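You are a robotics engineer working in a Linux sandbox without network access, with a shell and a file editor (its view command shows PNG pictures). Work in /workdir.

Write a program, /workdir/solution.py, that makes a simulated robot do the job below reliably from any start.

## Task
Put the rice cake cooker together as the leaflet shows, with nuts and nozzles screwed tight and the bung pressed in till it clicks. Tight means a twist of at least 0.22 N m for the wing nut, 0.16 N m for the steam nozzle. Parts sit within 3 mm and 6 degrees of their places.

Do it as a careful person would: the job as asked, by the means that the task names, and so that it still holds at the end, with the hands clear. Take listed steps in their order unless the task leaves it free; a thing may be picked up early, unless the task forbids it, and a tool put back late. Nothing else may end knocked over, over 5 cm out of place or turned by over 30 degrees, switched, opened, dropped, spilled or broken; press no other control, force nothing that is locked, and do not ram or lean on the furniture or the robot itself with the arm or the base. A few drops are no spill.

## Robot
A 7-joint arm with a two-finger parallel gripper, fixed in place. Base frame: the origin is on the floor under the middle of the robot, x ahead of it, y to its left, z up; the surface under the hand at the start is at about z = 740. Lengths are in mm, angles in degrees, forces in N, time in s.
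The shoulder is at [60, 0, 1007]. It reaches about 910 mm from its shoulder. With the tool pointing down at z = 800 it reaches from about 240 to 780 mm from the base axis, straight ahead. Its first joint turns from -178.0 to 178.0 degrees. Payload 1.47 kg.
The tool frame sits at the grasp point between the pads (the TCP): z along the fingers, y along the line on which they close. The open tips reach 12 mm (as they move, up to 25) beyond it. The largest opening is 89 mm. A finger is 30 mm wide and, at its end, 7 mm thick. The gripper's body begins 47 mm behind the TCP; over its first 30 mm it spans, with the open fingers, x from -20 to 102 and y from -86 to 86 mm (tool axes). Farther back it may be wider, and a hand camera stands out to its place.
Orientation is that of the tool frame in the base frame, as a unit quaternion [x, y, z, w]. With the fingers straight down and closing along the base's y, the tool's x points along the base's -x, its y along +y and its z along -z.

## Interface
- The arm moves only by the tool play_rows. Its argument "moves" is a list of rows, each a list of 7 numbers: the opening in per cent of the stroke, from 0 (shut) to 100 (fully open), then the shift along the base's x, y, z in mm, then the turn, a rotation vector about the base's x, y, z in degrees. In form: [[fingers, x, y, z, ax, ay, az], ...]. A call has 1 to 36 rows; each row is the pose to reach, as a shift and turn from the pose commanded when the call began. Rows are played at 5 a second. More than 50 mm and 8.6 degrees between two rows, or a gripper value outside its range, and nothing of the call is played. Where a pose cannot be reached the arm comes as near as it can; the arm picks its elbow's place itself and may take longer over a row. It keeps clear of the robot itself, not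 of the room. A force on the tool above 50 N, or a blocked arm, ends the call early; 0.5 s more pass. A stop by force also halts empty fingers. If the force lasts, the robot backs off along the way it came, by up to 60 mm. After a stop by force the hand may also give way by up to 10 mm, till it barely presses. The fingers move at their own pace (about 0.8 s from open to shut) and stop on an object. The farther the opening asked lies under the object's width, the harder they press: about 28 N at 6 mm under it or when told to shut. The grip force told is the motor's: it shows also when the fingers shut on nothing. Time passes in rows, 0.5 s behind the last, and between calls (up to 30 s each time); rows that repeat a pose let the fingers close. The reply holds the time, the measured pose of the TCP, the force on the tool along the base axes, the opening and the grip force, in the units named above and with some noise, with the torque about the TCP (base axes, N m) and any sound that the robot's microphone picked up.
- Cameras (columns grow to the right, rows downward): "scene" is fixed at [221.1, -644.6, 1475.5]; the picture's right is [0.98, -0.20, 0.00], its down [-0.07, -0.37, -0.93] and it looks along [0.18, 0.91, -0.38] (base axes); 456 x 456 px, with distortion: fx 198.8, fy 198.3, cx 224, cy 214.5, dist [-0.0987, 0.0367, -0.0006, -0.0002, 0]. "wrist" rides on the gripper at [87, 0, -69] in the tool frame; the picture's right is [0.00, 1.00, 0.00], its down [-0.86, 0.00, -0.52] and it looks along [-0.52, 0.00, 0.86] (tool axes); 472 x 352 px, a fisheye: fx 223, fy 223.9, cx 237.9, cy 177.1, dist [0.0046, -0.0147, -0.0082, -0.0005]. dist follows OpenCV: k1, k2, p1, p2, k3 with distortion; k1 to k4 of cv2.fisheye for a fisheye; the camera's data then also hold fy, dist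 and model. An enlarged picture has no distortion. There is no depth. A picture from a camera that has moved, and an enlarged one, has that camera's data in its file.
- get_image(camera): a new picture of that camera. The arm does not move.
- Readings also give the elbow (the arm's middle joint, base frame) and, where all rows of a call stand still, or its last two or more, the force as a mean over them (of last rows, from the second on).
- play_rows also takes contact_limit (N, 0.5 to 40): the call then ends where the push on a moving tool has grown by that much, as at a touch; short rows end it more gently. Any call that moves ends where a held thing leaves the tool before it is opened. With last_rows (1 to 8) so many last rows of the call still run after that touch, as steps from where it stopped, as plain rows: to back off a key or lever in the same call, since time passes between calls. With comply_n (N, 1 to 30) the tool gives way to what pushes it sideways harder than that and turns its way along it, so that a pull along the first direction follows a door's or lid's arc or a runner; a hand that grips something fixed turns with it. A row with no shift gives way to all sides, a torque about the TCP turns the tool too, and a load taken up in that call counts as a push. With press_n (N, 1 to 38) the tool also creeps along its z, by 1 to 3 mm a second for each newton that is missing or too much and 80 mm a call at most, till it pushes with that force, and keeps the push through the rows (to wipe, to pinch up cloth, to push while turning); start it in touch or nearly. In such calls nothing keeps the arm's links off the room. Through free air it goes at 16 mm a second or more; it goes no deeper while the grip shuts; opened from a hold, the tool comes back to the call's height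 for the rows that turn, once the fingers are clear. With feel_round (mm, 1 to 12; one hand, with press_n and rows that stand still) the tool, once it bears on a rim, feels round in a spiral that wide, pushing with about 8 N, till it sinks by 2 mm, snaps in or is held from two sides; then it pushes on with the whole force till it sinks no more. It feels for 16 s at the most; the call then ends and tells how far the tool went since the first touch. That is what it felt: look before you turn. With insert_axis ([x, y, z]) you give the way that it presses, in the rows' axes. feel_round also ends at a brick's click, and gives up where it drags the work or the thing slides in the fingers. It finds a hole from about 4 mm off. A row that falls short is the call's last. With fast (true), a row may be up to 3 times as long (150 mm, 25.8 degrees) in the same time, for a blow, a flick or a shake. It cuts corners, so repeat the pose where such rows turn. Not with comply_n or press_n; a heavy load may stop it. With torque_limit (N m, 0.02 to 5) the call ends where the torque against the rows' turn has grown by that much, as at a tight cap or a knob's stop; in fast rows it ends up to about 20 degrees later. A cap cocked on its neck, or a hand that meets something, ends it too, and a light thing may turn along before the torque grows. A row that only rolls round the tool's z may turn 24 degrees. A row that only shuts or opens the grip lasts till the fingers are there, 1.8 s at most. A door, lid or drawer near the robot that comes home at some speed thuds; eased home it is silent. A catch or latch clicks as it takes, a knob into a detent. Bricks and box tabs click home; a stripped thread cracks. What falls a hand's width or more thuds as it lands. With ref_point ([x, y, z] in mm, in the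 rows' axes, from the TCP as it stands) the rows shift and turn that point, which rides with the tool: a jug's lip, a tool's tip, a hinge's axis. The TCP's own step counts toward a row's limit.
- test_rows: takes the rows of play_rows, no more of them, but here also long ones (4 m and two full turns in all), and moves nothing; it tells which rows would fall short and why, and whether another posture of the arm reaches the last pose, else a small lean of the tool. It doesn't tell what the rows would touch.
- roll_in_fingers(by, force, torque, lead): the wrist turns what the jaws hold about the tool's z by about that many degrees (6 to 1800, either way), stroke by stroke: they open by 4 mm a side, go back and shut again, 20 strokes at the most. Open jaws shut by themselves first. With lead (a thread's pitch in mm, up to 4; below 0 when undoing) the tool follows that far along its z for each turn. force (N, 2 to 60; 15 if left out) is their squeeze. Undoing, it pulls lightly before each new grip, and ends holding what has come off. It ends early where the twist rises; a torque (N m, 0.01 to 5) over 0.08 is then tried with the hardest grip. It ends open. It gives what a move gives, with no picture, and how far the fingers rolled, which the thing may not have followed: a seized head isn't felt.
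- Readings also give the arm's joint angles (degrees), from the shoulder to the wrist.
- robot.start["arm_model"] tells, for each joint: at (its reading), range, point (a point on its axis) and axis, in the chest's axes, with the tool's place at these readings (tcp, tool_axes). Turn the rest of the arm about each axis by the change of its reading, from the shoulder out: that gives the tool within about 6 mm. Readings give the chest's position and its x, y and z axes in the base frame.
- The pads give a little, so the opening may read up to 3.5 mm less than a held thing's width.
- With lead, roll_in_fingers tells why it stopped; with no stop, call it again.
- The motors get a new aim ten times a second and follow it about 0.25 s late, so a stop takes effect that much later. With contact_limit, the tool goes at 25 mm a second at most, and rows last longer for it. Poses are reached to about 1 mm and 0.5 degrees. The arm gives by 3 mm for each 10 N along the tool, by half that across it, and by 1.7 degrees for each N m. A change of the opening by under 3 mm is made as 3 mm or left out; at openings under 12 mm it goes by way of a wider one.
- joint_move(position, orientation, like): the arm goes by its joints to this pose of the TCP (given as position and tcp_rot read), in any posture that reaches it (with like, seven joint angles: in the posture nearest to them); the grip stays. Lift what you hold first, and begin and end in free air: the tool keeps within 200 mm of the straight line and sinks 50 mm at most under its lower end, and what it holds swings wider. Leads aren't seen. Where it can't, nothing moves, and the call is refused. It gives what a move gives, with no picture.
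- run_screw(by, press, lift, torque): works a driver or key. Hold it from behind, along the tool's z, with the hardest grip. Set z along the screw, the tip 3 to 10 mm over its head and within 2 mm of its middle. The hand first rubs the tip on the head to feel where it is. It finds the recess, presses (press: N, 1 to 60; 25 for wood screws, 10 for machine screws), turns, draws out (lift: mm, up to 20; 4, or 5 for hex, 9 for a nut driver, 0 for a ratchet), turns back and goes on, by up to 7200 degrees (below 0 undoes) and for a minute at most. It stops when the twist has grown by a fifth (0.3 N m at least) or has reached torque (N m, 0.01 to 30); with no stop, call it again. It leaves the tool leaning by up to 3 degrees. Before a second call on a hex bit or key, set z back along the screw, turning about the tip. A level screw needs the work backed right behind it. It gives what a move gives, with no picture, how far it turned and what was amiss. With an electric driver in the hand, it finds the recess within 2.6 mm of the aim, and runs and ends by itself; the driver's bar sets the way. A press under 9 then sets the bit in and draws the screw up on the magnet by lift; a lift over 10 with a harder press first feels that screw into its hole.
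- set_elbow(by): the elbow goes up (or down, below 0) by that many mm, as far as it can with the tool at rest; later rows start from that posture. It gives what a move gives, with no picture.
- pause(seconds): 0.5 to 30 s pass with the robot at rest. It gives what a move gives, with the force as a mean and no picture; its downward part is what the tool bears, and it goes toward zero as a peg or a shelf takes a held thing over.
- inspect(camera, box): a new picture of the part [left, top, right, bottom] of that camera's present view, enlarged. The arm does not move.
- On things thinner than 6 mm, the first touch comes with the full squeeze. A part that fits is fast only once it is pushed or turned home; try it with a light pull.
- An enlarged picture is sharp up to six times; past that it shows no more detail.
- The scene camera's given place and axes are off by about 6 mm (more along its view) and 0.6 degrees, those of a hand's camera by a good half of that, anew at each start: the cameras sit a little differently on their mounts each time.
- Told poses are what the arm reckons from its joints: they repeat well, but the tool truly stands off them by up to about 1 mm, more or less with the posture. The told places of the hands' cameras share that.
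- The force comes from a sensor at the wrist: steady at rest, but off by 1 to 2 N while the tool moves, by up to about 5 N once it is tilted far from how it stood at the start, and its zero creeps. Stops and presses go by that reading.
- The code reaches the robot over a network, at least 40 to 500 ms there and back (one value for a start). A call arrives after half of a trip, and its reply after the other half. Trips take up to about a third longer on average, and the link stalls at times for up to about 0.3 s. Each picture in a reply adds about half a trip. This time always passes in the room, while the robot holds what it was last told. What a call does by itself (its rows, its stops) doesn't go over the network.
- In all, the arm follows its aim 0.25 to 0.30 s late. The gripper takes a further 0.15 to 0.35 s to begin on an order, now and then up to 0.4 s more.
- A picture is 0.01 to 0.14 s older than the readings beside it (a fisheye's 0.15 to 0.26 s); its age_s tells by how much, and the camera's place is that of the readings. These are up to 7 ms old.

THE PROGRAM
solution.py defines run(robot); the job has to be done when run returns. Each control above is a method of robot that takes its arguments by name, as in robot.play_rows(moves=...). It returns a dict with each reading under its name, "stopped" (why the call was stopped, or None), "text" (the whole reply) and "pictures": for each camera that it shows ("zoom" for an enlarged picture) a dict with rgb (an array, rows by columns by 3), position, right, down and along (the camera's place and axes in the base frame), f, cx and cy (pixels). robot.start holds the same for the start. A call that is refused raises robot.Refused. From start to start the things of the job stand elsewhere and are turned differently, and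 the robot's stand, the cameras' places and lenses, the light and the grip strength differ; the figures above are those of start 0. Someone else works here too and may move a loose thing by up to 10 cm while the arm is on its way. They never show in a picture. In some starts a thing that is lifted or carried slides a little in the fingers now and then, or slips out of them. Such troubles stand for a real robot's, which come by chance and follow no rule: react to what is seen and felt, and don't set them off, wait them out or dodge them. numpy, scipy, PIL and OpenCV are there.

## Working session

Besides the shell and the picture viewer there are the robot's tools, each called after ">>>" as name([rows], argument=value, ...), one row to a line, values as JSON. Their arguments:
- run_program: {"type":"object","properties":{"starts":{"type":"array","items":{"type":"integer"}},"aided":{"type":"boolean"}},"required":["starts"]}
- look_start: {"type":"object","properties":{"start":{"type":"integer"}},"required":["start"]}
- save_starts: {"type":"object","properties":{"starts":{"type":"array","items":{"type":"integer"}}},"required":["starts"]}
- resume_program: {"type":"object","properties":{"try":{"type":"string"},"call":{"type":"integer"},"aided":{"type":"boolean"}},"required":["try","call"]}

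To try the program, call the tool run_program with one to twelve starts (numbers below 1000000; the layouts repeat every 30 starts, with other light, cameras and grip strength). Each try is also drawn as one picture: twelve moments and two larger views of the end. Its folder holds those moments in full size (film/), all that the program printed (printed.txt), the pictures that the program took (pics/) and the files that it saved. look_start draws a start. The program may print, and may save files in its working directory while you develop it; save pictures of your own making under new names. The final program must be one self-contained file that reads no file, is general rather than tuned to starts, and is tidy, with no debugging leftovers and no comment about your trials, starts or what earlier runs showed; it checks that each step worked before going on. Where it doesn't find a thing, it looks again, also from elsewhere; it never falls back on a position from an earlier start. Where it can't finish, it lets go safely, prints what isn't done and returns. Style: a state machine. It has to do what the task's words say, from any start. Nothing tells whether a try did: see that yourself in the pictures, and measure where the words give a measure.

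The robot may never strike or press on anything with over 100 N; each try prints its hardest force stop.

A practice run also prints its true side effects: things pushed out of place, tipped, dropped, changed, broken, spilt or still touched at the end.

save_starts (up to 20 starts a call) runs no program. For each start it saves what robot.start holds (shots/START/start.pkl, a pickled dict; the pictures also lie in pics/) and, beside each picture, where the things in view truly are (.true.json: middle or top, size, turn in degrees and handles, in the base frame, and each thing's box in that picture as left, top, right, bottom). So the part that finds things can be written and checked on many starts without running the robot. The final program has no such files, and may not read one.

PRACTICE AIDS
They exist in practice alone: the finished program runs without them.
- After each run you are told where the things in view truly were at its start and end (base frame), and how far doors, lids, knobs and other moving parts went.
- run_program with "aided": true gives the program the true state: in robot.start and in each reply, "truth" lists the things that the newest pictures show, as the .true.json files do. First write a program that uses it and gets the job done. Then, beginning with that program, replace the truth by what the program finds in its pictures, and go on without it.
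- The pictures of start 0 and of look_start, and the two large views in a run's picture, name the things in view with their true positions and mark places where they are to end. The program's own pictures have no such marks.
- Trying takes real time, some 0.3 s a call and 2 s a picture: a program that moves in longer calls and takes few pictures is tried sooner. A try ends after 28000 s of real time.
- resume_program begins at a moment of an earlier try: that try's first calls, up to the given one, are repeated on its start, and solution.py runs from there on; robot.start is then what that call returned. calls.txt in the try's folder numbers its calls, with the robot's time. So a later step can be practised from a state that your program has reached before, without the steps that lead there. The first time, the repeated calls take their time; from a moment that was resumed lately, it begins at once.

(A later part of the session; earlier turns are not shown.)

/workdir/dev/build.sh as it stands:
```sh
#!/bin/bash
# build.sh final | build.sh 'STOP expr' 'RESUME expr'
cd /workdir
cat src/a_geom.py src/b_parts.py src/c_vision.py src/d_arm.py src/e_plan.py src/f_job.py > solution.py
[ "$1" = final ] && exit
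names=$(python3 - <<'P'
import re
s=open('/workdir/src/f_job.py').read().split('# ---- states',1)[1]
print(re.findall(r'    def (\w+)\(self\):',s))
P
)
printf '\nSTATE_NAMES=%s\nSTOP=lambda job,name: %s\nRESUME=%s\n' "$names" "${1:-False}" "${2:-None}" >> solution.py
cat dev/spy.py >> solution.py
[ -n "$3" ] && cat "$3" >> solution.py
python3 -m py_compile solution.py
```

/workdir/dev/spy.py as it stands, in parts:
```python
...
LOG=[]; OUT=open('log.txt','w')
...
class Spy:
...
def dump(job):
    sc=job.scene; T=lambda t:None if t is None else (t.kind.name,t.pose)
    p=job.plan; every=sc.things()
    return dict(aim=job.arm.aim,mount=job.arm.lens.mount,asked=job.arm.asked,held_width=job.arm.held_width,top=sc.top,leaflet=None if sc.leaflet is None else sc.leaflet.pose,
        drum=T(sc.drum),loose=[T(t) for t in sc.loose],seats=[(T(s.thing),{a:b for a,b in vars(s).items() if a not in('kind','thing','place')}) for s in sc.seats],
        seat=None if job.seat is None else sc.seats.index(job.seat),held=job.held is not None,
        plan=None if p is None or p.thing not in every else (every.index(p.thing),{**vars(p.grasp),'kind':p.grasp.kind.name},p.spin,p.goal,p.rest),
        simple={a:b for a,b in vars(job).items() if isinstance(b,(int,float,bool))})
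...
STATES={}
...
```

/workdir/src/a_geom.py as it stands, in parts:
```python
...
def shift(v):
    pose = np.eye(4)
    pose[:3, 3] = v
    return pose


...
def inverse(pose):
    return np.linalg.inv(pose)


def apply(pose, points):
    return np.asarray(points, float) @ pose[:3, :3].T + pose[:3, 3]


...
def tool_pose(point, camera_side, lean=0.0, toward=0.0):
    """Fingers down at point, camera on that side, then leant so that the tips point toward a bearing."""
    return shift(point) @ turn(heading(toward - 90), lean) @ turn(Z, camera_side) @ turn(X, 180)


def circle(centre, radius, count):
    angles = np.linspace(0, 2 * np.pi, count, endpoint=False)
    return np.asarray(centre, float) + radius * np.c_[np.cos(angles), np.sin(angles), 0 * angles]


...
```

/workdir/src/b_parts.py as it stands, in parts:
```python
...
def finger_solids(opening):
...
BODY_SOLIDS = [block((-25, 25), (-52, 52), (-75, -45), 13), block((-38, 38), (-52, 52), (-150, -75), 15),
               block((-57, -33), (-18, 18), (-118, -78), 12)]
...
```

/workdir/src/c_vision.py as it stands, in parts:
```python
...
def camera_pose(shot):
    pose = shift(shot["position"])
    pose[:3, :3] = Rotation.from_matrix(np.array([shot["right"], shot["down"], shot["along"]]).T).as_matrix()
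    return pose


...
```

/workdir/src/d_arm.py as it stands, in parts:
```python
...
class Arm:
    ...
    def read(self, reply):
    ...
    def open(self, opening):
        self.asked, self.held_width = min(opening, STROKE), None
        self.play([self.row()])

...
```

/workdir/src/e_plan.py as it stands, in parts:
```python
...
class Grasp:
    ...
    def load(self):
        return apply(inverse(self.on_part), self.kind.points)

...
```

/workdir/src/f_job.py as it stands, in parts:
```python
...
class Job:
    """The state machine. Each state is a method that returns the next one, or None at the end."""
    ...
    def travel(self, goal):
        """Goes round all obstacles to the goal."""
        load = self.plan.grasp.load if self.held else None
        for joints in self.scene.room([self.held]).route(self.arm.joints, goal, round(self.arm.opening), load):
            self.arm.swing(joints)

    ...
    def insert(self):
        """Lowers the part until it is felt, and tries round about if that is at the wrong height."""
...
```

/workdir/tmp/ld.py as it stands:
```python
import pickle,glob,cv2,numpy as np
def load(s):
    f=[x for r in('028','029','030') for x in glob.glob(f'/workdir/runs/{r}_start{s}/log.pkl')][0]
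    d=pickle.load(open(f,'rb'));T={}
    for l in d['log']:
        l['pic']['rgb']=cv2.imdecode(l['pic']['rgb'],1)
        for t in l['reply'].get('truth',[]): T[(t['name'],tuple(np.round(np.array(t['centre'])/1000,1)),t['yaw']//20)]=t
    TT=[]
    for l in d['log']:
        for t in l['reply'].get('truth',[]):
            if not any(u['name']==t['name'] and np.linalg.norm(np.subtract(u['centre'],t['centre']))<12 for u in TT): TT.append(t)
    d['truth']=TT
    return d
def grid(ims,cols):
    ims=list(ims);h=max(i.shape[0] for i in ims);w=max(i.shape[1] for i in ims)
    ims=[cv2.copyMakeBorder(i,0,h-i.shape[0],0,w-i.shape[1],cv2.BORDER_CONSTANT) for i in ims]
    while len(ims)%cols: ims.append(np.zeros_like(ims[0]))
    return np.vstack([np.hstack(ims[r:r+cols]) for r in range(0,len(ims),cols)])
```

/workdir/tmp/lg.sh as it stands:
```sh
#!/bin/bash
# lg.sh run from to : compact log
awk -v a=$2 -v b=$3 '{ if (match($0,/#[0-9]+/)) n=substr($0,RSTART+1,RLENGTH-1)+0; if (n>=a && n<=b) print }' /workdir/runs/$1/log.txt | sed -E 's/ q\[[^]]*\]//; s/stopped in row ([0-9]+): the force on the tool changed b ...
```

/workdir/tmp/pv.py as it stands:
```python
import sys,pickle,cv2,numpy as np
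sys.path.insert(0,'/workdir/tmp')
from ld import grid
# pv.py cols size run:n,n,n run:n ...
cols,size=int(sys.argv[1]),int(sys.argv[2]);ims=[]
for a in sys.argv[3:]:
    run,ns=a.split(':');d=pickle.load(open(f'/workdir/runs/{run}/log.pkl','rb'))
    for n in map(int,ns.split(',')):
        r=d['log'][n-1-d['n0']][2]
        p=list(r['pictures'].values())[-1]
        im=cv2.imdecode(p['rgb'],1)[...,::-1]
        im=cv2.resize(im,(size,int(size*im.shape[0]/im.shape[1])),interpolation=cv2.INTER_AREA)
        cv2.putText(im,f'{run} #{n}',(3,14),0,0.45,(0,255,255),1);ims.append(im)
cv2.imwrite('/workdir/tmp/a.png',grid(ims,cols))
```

```bash
cd /workdir; tmp/lg.sh 033_start3 403 742 | grep -E "cl3|SIL" | sed -E 's/.*(p\[[^]]*\] w[0-9.]+).*/\1/; s/.*SIL.*(at \[[^]]*\]) .*/\1/' | tr '\n' ' '; sed -n 1,200p runs/033_start3/printed.txt | head; ls runs/033_start3; python3 - <<'E'
import pickle
d=pickle.load(open('/workdir/runs/033_start3/log.pkl','rb'))
print(d['log'][738][2]['text'])
for n in range(239,262):
    nm,kw,r=d['log'][n]
    print(n+1,nm,r.get('position'),r.get('moment'),r.get('gripper_width'),r.get('stopped'))
E
```

```text
at [108,525,795] at [230,499,795] at [173,391,795] at [699,93,795] at [677,126,754] at [196,980,795] at [485,67,751] at [338,260,751] at [301,330,751] at [703,95,760] at [335,270,751] at [497,72,751] at [702,94,755] at [483,67,751] at [483,67,751] p[467.3,132.5,765.4] w25.6 at [478,134,751] at [479,134,751] p[534,117.8,765.6] w25.2 at [546,122,751] at [546,122,751] p[467.4,132.2,765.6] w25.6 at [480,130,751] at [480,130,751] p[533.5,118.3,765.6] w25.6 at [545,121,751] at [545,121,751] p[467.6,131.9,765.7] w25.6 at [478,136,751] at [478,136,751] p[534.1,118.1,765.6] w25.6 at [546,118,751] at [546,118,751] p[467.3,132.2,765.6] w25.6 at [478,136,751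] at [478,135,751] p[533.5,118.4,765.6] w26.0 at [544,121,751] at [544,121,751] p[467.1,132,765.4] w25.6 at [478,135,751] at [478,135,751] p[533.8,118.3,765.6] w25.6 at [545,121,751] at [545,121,751] p[466.8,132.4,765.5] w25.6 at [477,136,751] at [478,136,751] p[533.8,118.4,765.4] w25.6 at [545,121,751] at [545,121,751] p[467.7,132.5,765.6] w25.6 at [478,136,751] at [479,137,751] p[534.1,118.2,765.4] w25.6 at [545,120,751] at [545,120,751] p[466.9,132.7,765.3] w25.6 at [478,136,751] at [478,136,751] p[533.9,117.9,765.4] w25.6 at [545,120,751] at [545,120,751] p[467.1,132.4,765.5] w25.6 at [478,135,751] at [478,135,751] p[533.6,118.4,765.6] w25.6 at [545,121,751] at [544,122,751] p[467.4,132.5,765.4] w25.6 at [478,136,751] at [479,136,751] Trouble in pick: the steam nozzle looks different from each side
Trouble in pick: the steam nozzle looks different from each side
Trouble in transfer: the part slipped out of the fingers
calls.txt
film
film.png
log.pkl
log.txt
pics
printed.txt
solution.py
time: 1084.6
position: [534.2, 117.4, 845.8]
tcp_rot: [0.993, 0.122, -0.003, 0.0]
contact_force: [-0.1, 0.1, -0.1]
moment: [-0.03, -0.03, 0.0]
gripper_width: 0.0
grip_force: 22.3
joint angles: [13.4, 13.0, 0.5, 122.0, -0.1, 45.3, 0.0]
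elbow: [174.1, 27.9, 1280.9]
chest position: [0.1, -0.1, 1007.1]
chest axes: [[1.0, 0.0, 0.0], [0.0, 1.0, 0.0], [0.0, 0.0, 1.0]]
stopped: the held thing left the tool; the commanded pose is now the measured one
240 play_rows [534.9, 456.9, 888.9] [0.01, -0.03, 0.11] 4.0 None
241 play_rows [534.9, 456.9, 888.9] [-0.03, -0.03, 0.17] 4.0 None
242 play_rows [535.0, 456.9, 888.9] [0.0, -0.05, 0.24] 4.0 None
243 play_rows [535.0, 456.9, 888.9] [-0.03, -0.07, 0.27] 4.0 None
244 play_rows [535.0, 456.8, 888.9] [-0.04, -0.01, 0.34] 4.4 None
245 play_rows [535.0, 456.8, 888.9] [-0.04, -0.07, 0.01] 24.1 None
246 play_rows [535.1, 457.0, 948.7] [-0.02, -0.05, 0.01] 24.1 None
247 play_rows [535.1, 456.9, 948.8] [-0.02, -0.06, 0.01] 20.0 None
248 joint_move [452.6, 420.8, 973.0] [-0.03, -0.08, 0.01] 20.0 None
249 pause [452.5, 420.6, 973.0] [-0.01, -0.1, 0.01] 20.0 None
250 inspect None None None None
251 joint_move [491.7, 380.9, 973.1] [-0.01, -0.05, 0.01] 20.0 None
252 pause [491.7, 381.0, 973.1] [-0.01, -0.06, 0.01] 20.0 None
253 inspect None None None None
254 play_rows [491.7, 381.0, 973.1] [-0.01, -0.06, 0.01] 24.1 None
255 joint_move [386.1, 321.4, 908.9] [0.01, -0.08, 0.01] 24.1 None
256 play_rows [386.3, 321.6, 909.0] [0.01, -0.06, 0.01] 24.1 None
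257 play_rows [386.6, 322.4, 888.7] [0.0, -0.09, 0.01] 24.1 None
258 play_rows [386.6, 322.4, 889.0] [0.0, -0.08, 0.01] 4.0 None
259 play_rows [387.0, 322.7, 888.9] [0.02, -0.06, -0.04] 4.0 stopped in row 4: the torque grew by the amount asked; the commanded pose is now the measured one
260 play_rows [387.0, 322.7, 888.8] [-0.04, -0.07, 0.08] 4.0 None
261 play_rows [387.0, 322.7, 888.8] [-0.03, -0.08, 0.07] 4.0 None
262 play_rows [387.1, 322.7, 888.8] [0.01, -0.11, 0.08] 4.0 None
```

```bash
cd /workdir
cat > dev/x1.py <<'E'
def run(robot):
    global SPY
    SPY=Spy(robot); job=Job(SPY); arm=job.arm
    goal=tool_pose(np.array([330,-250,1150.]),-105,38,-105)
    job.travel(goal)
    for o in (88.8,60,40,24,4):
        arm.open(o); arm.read(SPY.pause(seconds=1))
        sc=robot.start['pictures']['scene']
        c=apply(inverse(camera_pose(sc)),apply(arm.pose,Z*-50)); u,v=sc['cx']+sc['f']*c[0]/c[2],sc['cy']+sc['f']*c[1]/c[2]
        SPY.inspect(camera='scene',box=[int(u-45),int(v-45),int(u+45),int(v+45)])
    pickle.dump(dict(log=LOG,states=STATES,start=robot.start,n0=0),open('log.pkl','wb'))
E
dev/build.sh False None dev/x1.py
```

```text
(no output)
```

>>> run_program(starts=[0], aided=true)

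```text
start 0: the program ran to its end; ended at 25 s after 16 calls; force stops 0; side effects: none; picture: runs/034_start0/film.png
truly, at the start (base frame, mm): cooker drum middle [530.0, 440.0, 800.0], turned -41.0 degrees; splash plate middle [775.0, 261.0, 786.0], turned 54.0 degrees; sealing ring middle [655.0, 77.0, 744.0], turned 140.0 degrees; cooker lid middle [397.0, 722.0, 755.0], turned -58.0 degrees; bamboo tube middle [135.0, 515.0, 795.0], turned -98.0 degrees; bamboo tube middle [260.0, 526.0, 795.0], turned -170.0 degrees; bamboo tube middle [98.0, 600.0, 795.0], turned -29.0 degrees; wing nut middle [292.0, 427.0, 748.0], turned -16.0 degrees; wing nut middle [570.0, 175.0, 748.0], turned 125.0 degrees; steam nozzle middle [453.0, 283.0, 751.0], turned -125.0 degrees; steam nozzle middle [390.0, 335.0, 751.0], turned 158.0 degrees; steam nozzle middle [339.0, 382.0, 751.0], turned -58.0 degrees; filler bung middle [605.0, 265.0, 755.0], turned 169.0 degrees
truly, at the end (base frame, mm): cooker drum middle [530.0, 440.0, 800.0], turned -41.0 degrees; splash plate middle [775.0, 261.0, 786.0], turned 54.0 degrees; sealing ring middle [655.0, 77.0, 744.0], turned 140.0 degrees; cooker lid middle [397.0, 722.0, 755.0], turned -58.0 degrees; bamboo tube middle [135.0, 515.0, 795.0], turned -98.0 degrees; bamboo tube middle [260.0, 526.0, 795.0], turned -170.0 degrees; bamboo tube middle [98.0, 600.0, 795.0], turned -29.0 degrees; wing nut middle [292.0, 427.0, 748.0], turned -16.0 degrees; wing nut middle [570.0, 175.0, 748.0], turned 125.0 degrees; steam nozzle middle [453.0, 283.0, 751.0], turned -125.0 degrees; steam nozzle middle [390.0, 335.0, 751.0], turned 158.0 degrees; steam nozzle middle [339.0, 382.0, 751.0], turned -58.0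 degrees; filler bung middle [605.0, 265.0, 755.0], turned 169.0 degrees
```

```bash
cd /workdir; cat > tmp/lib.py <<'E'
import sys,pickle,cv2,numpy as np
sys.path.insert(0,'/workdir/tmp')
from ld import grid
exec(''.join(open(f'/workdir/src/{n}.py').read() for n in 'a_geom b_parts c_vision d_arm e_plan f_job'.split()))
def L(run): return pickle.load(open(f'/workdir/runs/{run}/log.pkl','rb'))
def shot(d,n):
    p=dict(list(d['log'][n-1-d['n0']][2]['pictures'].values())[-1]); p['rgb']=cv2.imdecode(p['rgb'],1); return p
def reading(d,n):
    return [r for _,_,r in d['log'][:n-d['n0']] if 'position' in r][-1]
def pose_of(r):
    p=shift(r['position']); p[:3,:3]=Rotation.from_quat(r['tcp_rot']).as_matrix(); return p
E
cat > tmp/h1.py <<'E'
exec(open('/workdir/tmp/lib.py').read())
d=L('034_start0'); ims=[]
for n,(nm,kw,r) in enumerate(d['log'],1):
    if nm!='inspect': continue
    s=shot(d,n); rd=reading(d,n); tool=pose_of(rd); K=np.array([[s['f'],0,s['cx']],[0,s['f'],s['cy']],[0,0,1]])
    k=2.0; P=np.array([[0,0,0],[1/k,0,-100],[0,1/k,-140],[0,0,1]])
    H=K@(inverse(camera_pose(s))@tool@P)[:3]
    im=cv2.warpPerspective(s['rgb'],H,(400,360),flags=cv2.INTER_CUBIC|cv2.WARP_INVERSE_MAP)[...,::-1]
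    im=(255*(im/255.)**0.6).astype(np.uint8).copy()
    for y in range(-100,101,20):
        for z in range(-140,41,20): cv2.circle(im,(int((y+100)*k),int((z+140)*k)),1,(0,255,255),-1)
    for sol in finger_solids(rd['gripper_width'])+BODY_SOLIDS:
        cv2.polylines(im,[cv2.convexHull(np.int32(np.c_[(sol[:,1]+100)*k,(sol[:,2]+140)*k]))],True,(0,0,255),1)
    ims.append(im)
cv2.imwrite('/workdir/tmp/a.png',grid(ims,3))
E
python3 tmp/h1.py
```

```text
(no output)
```

View /workdir/tmp/a.png

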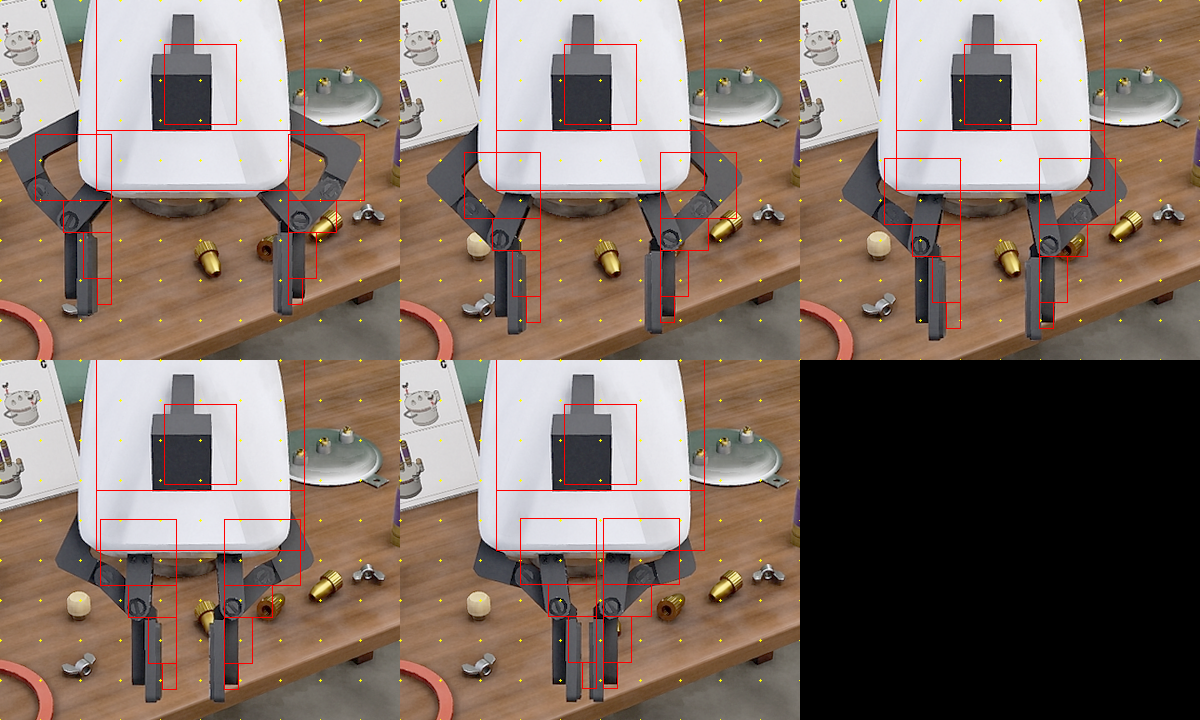

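```bash
cd /workdir; grep "SIL.*nut" runs/033_start5/log.txt | tail -9; grep "SIL.*nut" runs/033_start18/log.txt | tail -14; tmp/lg.sh 033_start18 188 201 | grep -v play; tmp/lg.sh 033_start0 260 268 | grep -v play;  python3 tmp/pv.py 4 380 033_start18:194,197 033_start0:265,268
```

```text
    SIL #134 wing nut 0.55 at [-31.0, 642.0, 751.0] err[-1.5, -0.3, 0.2] yaw1.0 tilt 0/0
    SIL #137 wing nut 0.52 at [-31.0, 641.0, 751.0] err[-0.7, -0.8, 0.2] yaw1.0 tilt 0/0
    SIL #254 wing nut 0.73 at [285.0, 219.0, 748.0] 
    SIL #254 wing nut 0.49 at [59.0, 684.0, 751.0] 
    SIL #258 wing nut 0.65 at [286.0, 219.0, 748.0] err[0.0, 0.0, 0.5] yaw3.0 tilt 90/90
    SIL #261 wing nut 0.59 at [287.0, 218.0, 748.0] err[0.6, -0.7, 0.5] yaw3.0 tilt 90/90
    SIL #283 wing nut 0.62 at [455.0, 192.0, 751.0] err[1.5, 0.9, 0.2] yaw4.0 tilt 0/0
    SIL #286 wing nut 0.57 at [456.0, 192.0, 751.0] err[1.6, 0.8, 0.2] yaw4.0 tilt 0/0
    SIL #360 wing nut 0.46 at [59.0, 683.0, 751.0] 
    SIL #36 wing nut 0.77 at [265.0, 99.0, 748.0] 
    SIL #36 wing nut 0.76 at [270.0, 10.0, 748.0] 
    SIL #36 wing nut 0.38 at [935.0, 751.0, 748.0] 
    SIL #121 wing nut 0.70 at [271.0, 9.0, 748.0] err[1.0, -1.0, 0.5] yaw1.0 tilt 90/90
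    SIL #124 wing nut 0.68 at [270.0, 8.0, 748.0] err[0.4, -2.1, 0.5] yaw1.0 tilt 90/90
    SIL #142 wing nut 0.63 at [495.0, -175.0, 751.0] err[0.8, -0.1, 0.2] yaw2.0 tilt 0/0
    SIL #145 wing nut 0.61 at [495.0, -175.0, 751.0] err[1.0, -0.2, 0.2] yaw2.0 tilt 0/0
    SIL #194 wing nut 0.85 at [266.0, 100.0, 748.0] err[1.0, 0.0, 0.5] yaw4.0 tilt 90/90
    SIL #197 wing nut 0.86 at [265.0, 99.0, 748.0] err[0.3, -1.0, 0.5] yaw4.0 tilt 90/90
    SIL #238 wing nut 0.37 at [275.0, 118.0, 751.0] 
    SIL #277 wing nut 0.75 at [272.0, 106.0, 748.0] 
    SIL #282 wing nut 0.82 at [272.0, 105.0, 748.0] err[0.0, -1.0, 0.5] yaw4.0 tilt 90/90
    SIL #285 wing nut 0.80 at [272.0, 105.0, 748.0] err[-0.4, -1.3, 0.5] yaw4.0 tilt 90/90
 FIT #188 drumx5 2pic spr0 share 0.69 hits 451 moved [0.3,-0.5,0] [0,0,-0.3] before err[0.5,1,0] yaw0.4 tilt 0/0 after err[0.8,0.5,0] yaw0.0 tilt 0/0
== #188 t307.1 choose seat wing nut 
== #188 t307.1 pick seat wing nut wing nut tilt 90 at [265,99,748] r228 lean 44 to [559,235,748]
 #190 t311.7 join p[456,32.2,1043.5] w33.9 F[-0.1,0.1,0.2] M0.0 
 #191 t314.5 join p[264.5,147.8,902.7] w33.9 F[-0.2,-0.3,0.1] M0.03 
 #192 t315.5 join p[265,148.2,832.6] w33.9 F[0.1,-0.3,0] M-0.01 
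 SIL #194 wing nut 0.85 at [266,100,748] err[1,0,0.5] yaw4.0 tilt 90/90
 FIT #194 wing nutx1 1pic spr0 share 0.89 hits 50 moved [-0.7,0,0] [0,0,-3.5] before err[1,0,0.5] yaw4.0 tilt 90/90 after err[0.3,0,0.5] yaw0.5 tilt 90/90
 SIL #197 wing nut 0.86 at [265,99,748] err[0.3,-1,0.5] yaw4.0 tilt 90/90
 FIT #197 wing nutx1 1pic spr0 share 0.93 hits 54 moved [-0.1,1,0] [0,0,-3.4] before err[0.3,-1,0.5] yaw4.0 tilt 90/90 after err[0.2,0,0.5] yaw0.6 tilt 90/90
!! TROUBLE pick the fingers closed to 15 mm,not to 22 mm
== #200 t323.9 recover seat wing nut 
 FIT #260 drumx4 2pic spr0 share 0.63 hits 401 moved [-0.2,0.2,0] [0,0,-0.2] before err[-1.8,0.2,0] yaw-0.2 tilt 0/0 after err[-1.9,0.4,0] yaw-0.4 tilt 0/0
== #260 t473.0 choose seat wing nut 
== #260 t473.0 pick seat wing nut wing nut tilt 90 at [291,427,748] r485 lean 18 to [680,22,740]
 #262 t478.1 join p[533.7,398.9,1043] w51.3 F[0.4,0.2,0.2] M0.0 
 #263 t481.2 join p[282.4,403.7,843.8] w51.3 F[-0.1,0,0.1] M0.01 
 SIL #265 wing nut 0.68 at [291,427,748] err[-1,0,0.5] yaw6.0 tilt 90/90
 FIT #265 wing nutx1 1pic spr0 share 0.91 hits 49 moved [-0.1,-0.3,0] [0,0,-5.5] before err[-1,0,0.5] yaw6.0 tilt 90/90 after err[-1.1,-0.3,0.5] yaw0.5 tilt 90/90
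 SIL #268 wing nut 0.04 at [276,432,751] err[22.9,-28.3,3.2] yaw-2.0 tilt 0/90
!! TROUBLE pick the wing nut is not where it was
== #268 t484.8 recover seat wing nut 
```

```bash
cd /workdir; cat tmp/p2.py tmp/t6.py tmp/top.py; ls data shots | head -40
```

```text
exec(open('/workdir/tmp/t6.py').read().split("if __name__=='__main__':\n  for s in map(int,sys.argv[1:]): scene_of")[0])
for s in map(int,sys.argv[1:]):
    sc=scene_of(s);t0=time.time();out=[];kin=sc.kinematics;q=kin.rest.copy();legs=0;worst=0
    def go(goal,opening,load=None,but=()):
        global q,legs
        try: R=sc.room(but).route(q,goal,opening,load);legs+=len(R);q=R[-1]
        except Trouble as e: out.append(f'<{e}>');q=kin.solve(goal) if kin.solve(goal) is not None else q
    for seat in sc.seats:
        if seat.kind is NUT:
            far=max(flat(place_of(sc.seat_pose(x))-SHOULDER) for x in sc.seats)
            if far>701:
                m=shift(heading(azimuth_of(sc.drum.middle))*(700-far))
                for t in sc.cooker: t.pose=m@t.pose
                out.append('PULL')
        for n in range(8):
            t1=time.time();p=next(plans(sc,seat),None);worst=max(worst,time.time()-t1)
            if p is None: out.append(seat.kind.name+' FAIL');break
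            t=p.thing;tool=t.pose@p.grasp.on_part;go(p.grasp.way_in(tool)[0],p.grasp.opening);lean=round(angle_between(tool[:3,2],-Z))
            if p.goal is None:
                w=seat_way(sc,seat,p.grasp,p.spin);go(w[0],p.grasp.width,p.grasp.load,[t])
                t.pose=sc.seat_pose(seat,p.spin);seat.thing=t;sc.loose.remove(t);out.append(seat.kind.name.split()[-1][:3].upper()+(str(lean) if lean else ''));break
            go(shift(Z*80)@p.goal,p.grasp.width,p.grasp.load,[t])
            up=t.tilt>45;t.pose=p.rest;out.append(('up' if up and t.tilt<45 else 'sh%d'%lean)+('' if t.kind is seat.kind else '-'+t.kind.name[-4:])+'@%d'%flat(t.middle-SHOULDER))
    print(s,' '.join(out),'legs',legs,'%.0fs worst %.1f'%(time.time()-t0,worst),flush=True)
exec(open('/workdir/tmp/t1.py').read().split("if __name__")[0])
for f in('d_arm','e_plan'): exec(open(f'/workdir/src/{f}.py').read())
import os
def scene_of(s):
    st=pickle.load(open(f'/workdir/shots/{s}/start.pkl','rb'));sc=Scene(Kinematics(st))
    f=f'/workdir/data/scene{s}.pkl'
    if not os.path.exists(f):
        d,lens,PP=pics(s,('survey2','drum'));P=PP['survey2'];D=PP['drum']
        top,wood=table_top(P);_,p=find_disc(P,DRUM,TABLE,[],top);t=Thing(DRUM,DRUM.resting(p))
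        V=D+best_views(P,t.middle+Z*40,[],3)
        for rr in((14,9,6),(6,4,2.5,1.5,1)):
            match_yaw(D,[t]);fit_edges(V,[t],[],ON_TABLE,rr,calibrate=True)
        top,wood=table_top(P);L=find_leaflet(P);others=[L,t];things=[t];DEBUG.clear()
        for k in(RING,PLATE,LID):
            _,p=find_disc(P,k,TABLE,others,top);t=Thing(k,k.resting(p))
            if k.period: match_yaw(best_views(P,t.middle,[],3),[t])
            others.append(t);things.append(t)
        for k in(TUBE,NOZZLE,BUNG,NUT):
            if k is NOZZLE: others.append(Floor(top))
            F=find_small(P,k,COUNTS[k],others,top);others+=F;things+=F
        print(s,[int(flat(err(t,d['truth'])[0])) for t in things],[(k.name[-4:],[round(x[1],2) for x in DEBUG if x[0]==k.name]) for k in(TUBE,NOZZLE,BUNG,NUT)])
        pickle.dump((top,wood,L.pose,[(t.kind.name,t.pose) for t in things]),open(f,'wb'))
    sc.top,_,L,T=pickle.load(open(f,'rb'));sc.leaflet=Leaflet(L);K={k.name:k for k in (DRUM,*SEARCH_ORDER)}
    T=[Thing(K[n],p) for n,p in T];sc.drum=T[0];sc.loose=T[1:]
    return sc
if __name__=='__main__':
  for s in map(int,sys.argv[1:]): scene_of(s)
exec(open('/workdir/tmp/t6.py').read().split("if __name__=='__main__':\n  for s in map(int,sys.argv[1:]): scene_of")[0])
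def draw(sc,label='',k=0.42):
    im=np.full((int(1500*k),int(1150*k),3),255,np.uint8)
    P=lambda p:np.round(np.c_[(np.atleast_2d(p)[:,0]+200)*k,(900-np.atleast_2d(p)[:,1])*k]).astype(np.int32)
    c=cv2.convexHull(cv2.findNonZero(sc.top))[:,0]*TABLE_GRID.cell+TABLE_GRID.corner
    cv2.fillConvexPoly(im,P(c),(200,225,240))
    for r in(200,300,400,500,600,700): cv2.circle(im,tuple(P(SHOULDER)[0]),int(r*k),(190,190,190),1)
    col={DRUM:(90,90,90),LID:(170,170,170),PLATE:(170,150,150),RING:(120,120,255),TUBE:(160,0,160),NUT:(255,0,0),NOZZLE:(0,130,200),BUNG:(0,160,0)}
    for s in sc.leaflet.solids(): cv2.polylines(im,[cv2.convexHull(P(s))],True,(0,0,0))
    for t in sc.things():
        for s in t.solids(): cv2.fillConvexPoly(im,cv2.convexHull(P(s)),col[t.kind])
        if t.tilt>45: cv2.line(im,*map(tuple,P([t.middle,t.middle+t.pose[:3,2]*55])),col[t.kind],1)
    cv2.putText(im,label,(5,20),0,.7,(0,0,0),2)
    return im
if __name__=='__main__':
    cv2.imwrite('/workdir/tmp/a.png',grid([draw(scene_of(s),str(s)) for s in map(int,sys.argv[1:])],4))
data:
scene0.pkl
scene1.pkl
scene10.pkl
scene11.pkl
scene12.pkl
scene13.pkl
scene14.pkl
scene15.pkl
scene16.pkl
scene17.pkl
scene18.pkl
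scene19.pkl
scene2.pkl
scene3.pkl
scene4.pkl
scene5.pkl
scene6.pkl
scene7.pkl
scene8.pkl
scene9.pkl

shots:
0
1
10
11
12
13
14
15
16
17
18
19
2
3
4
5
6
```

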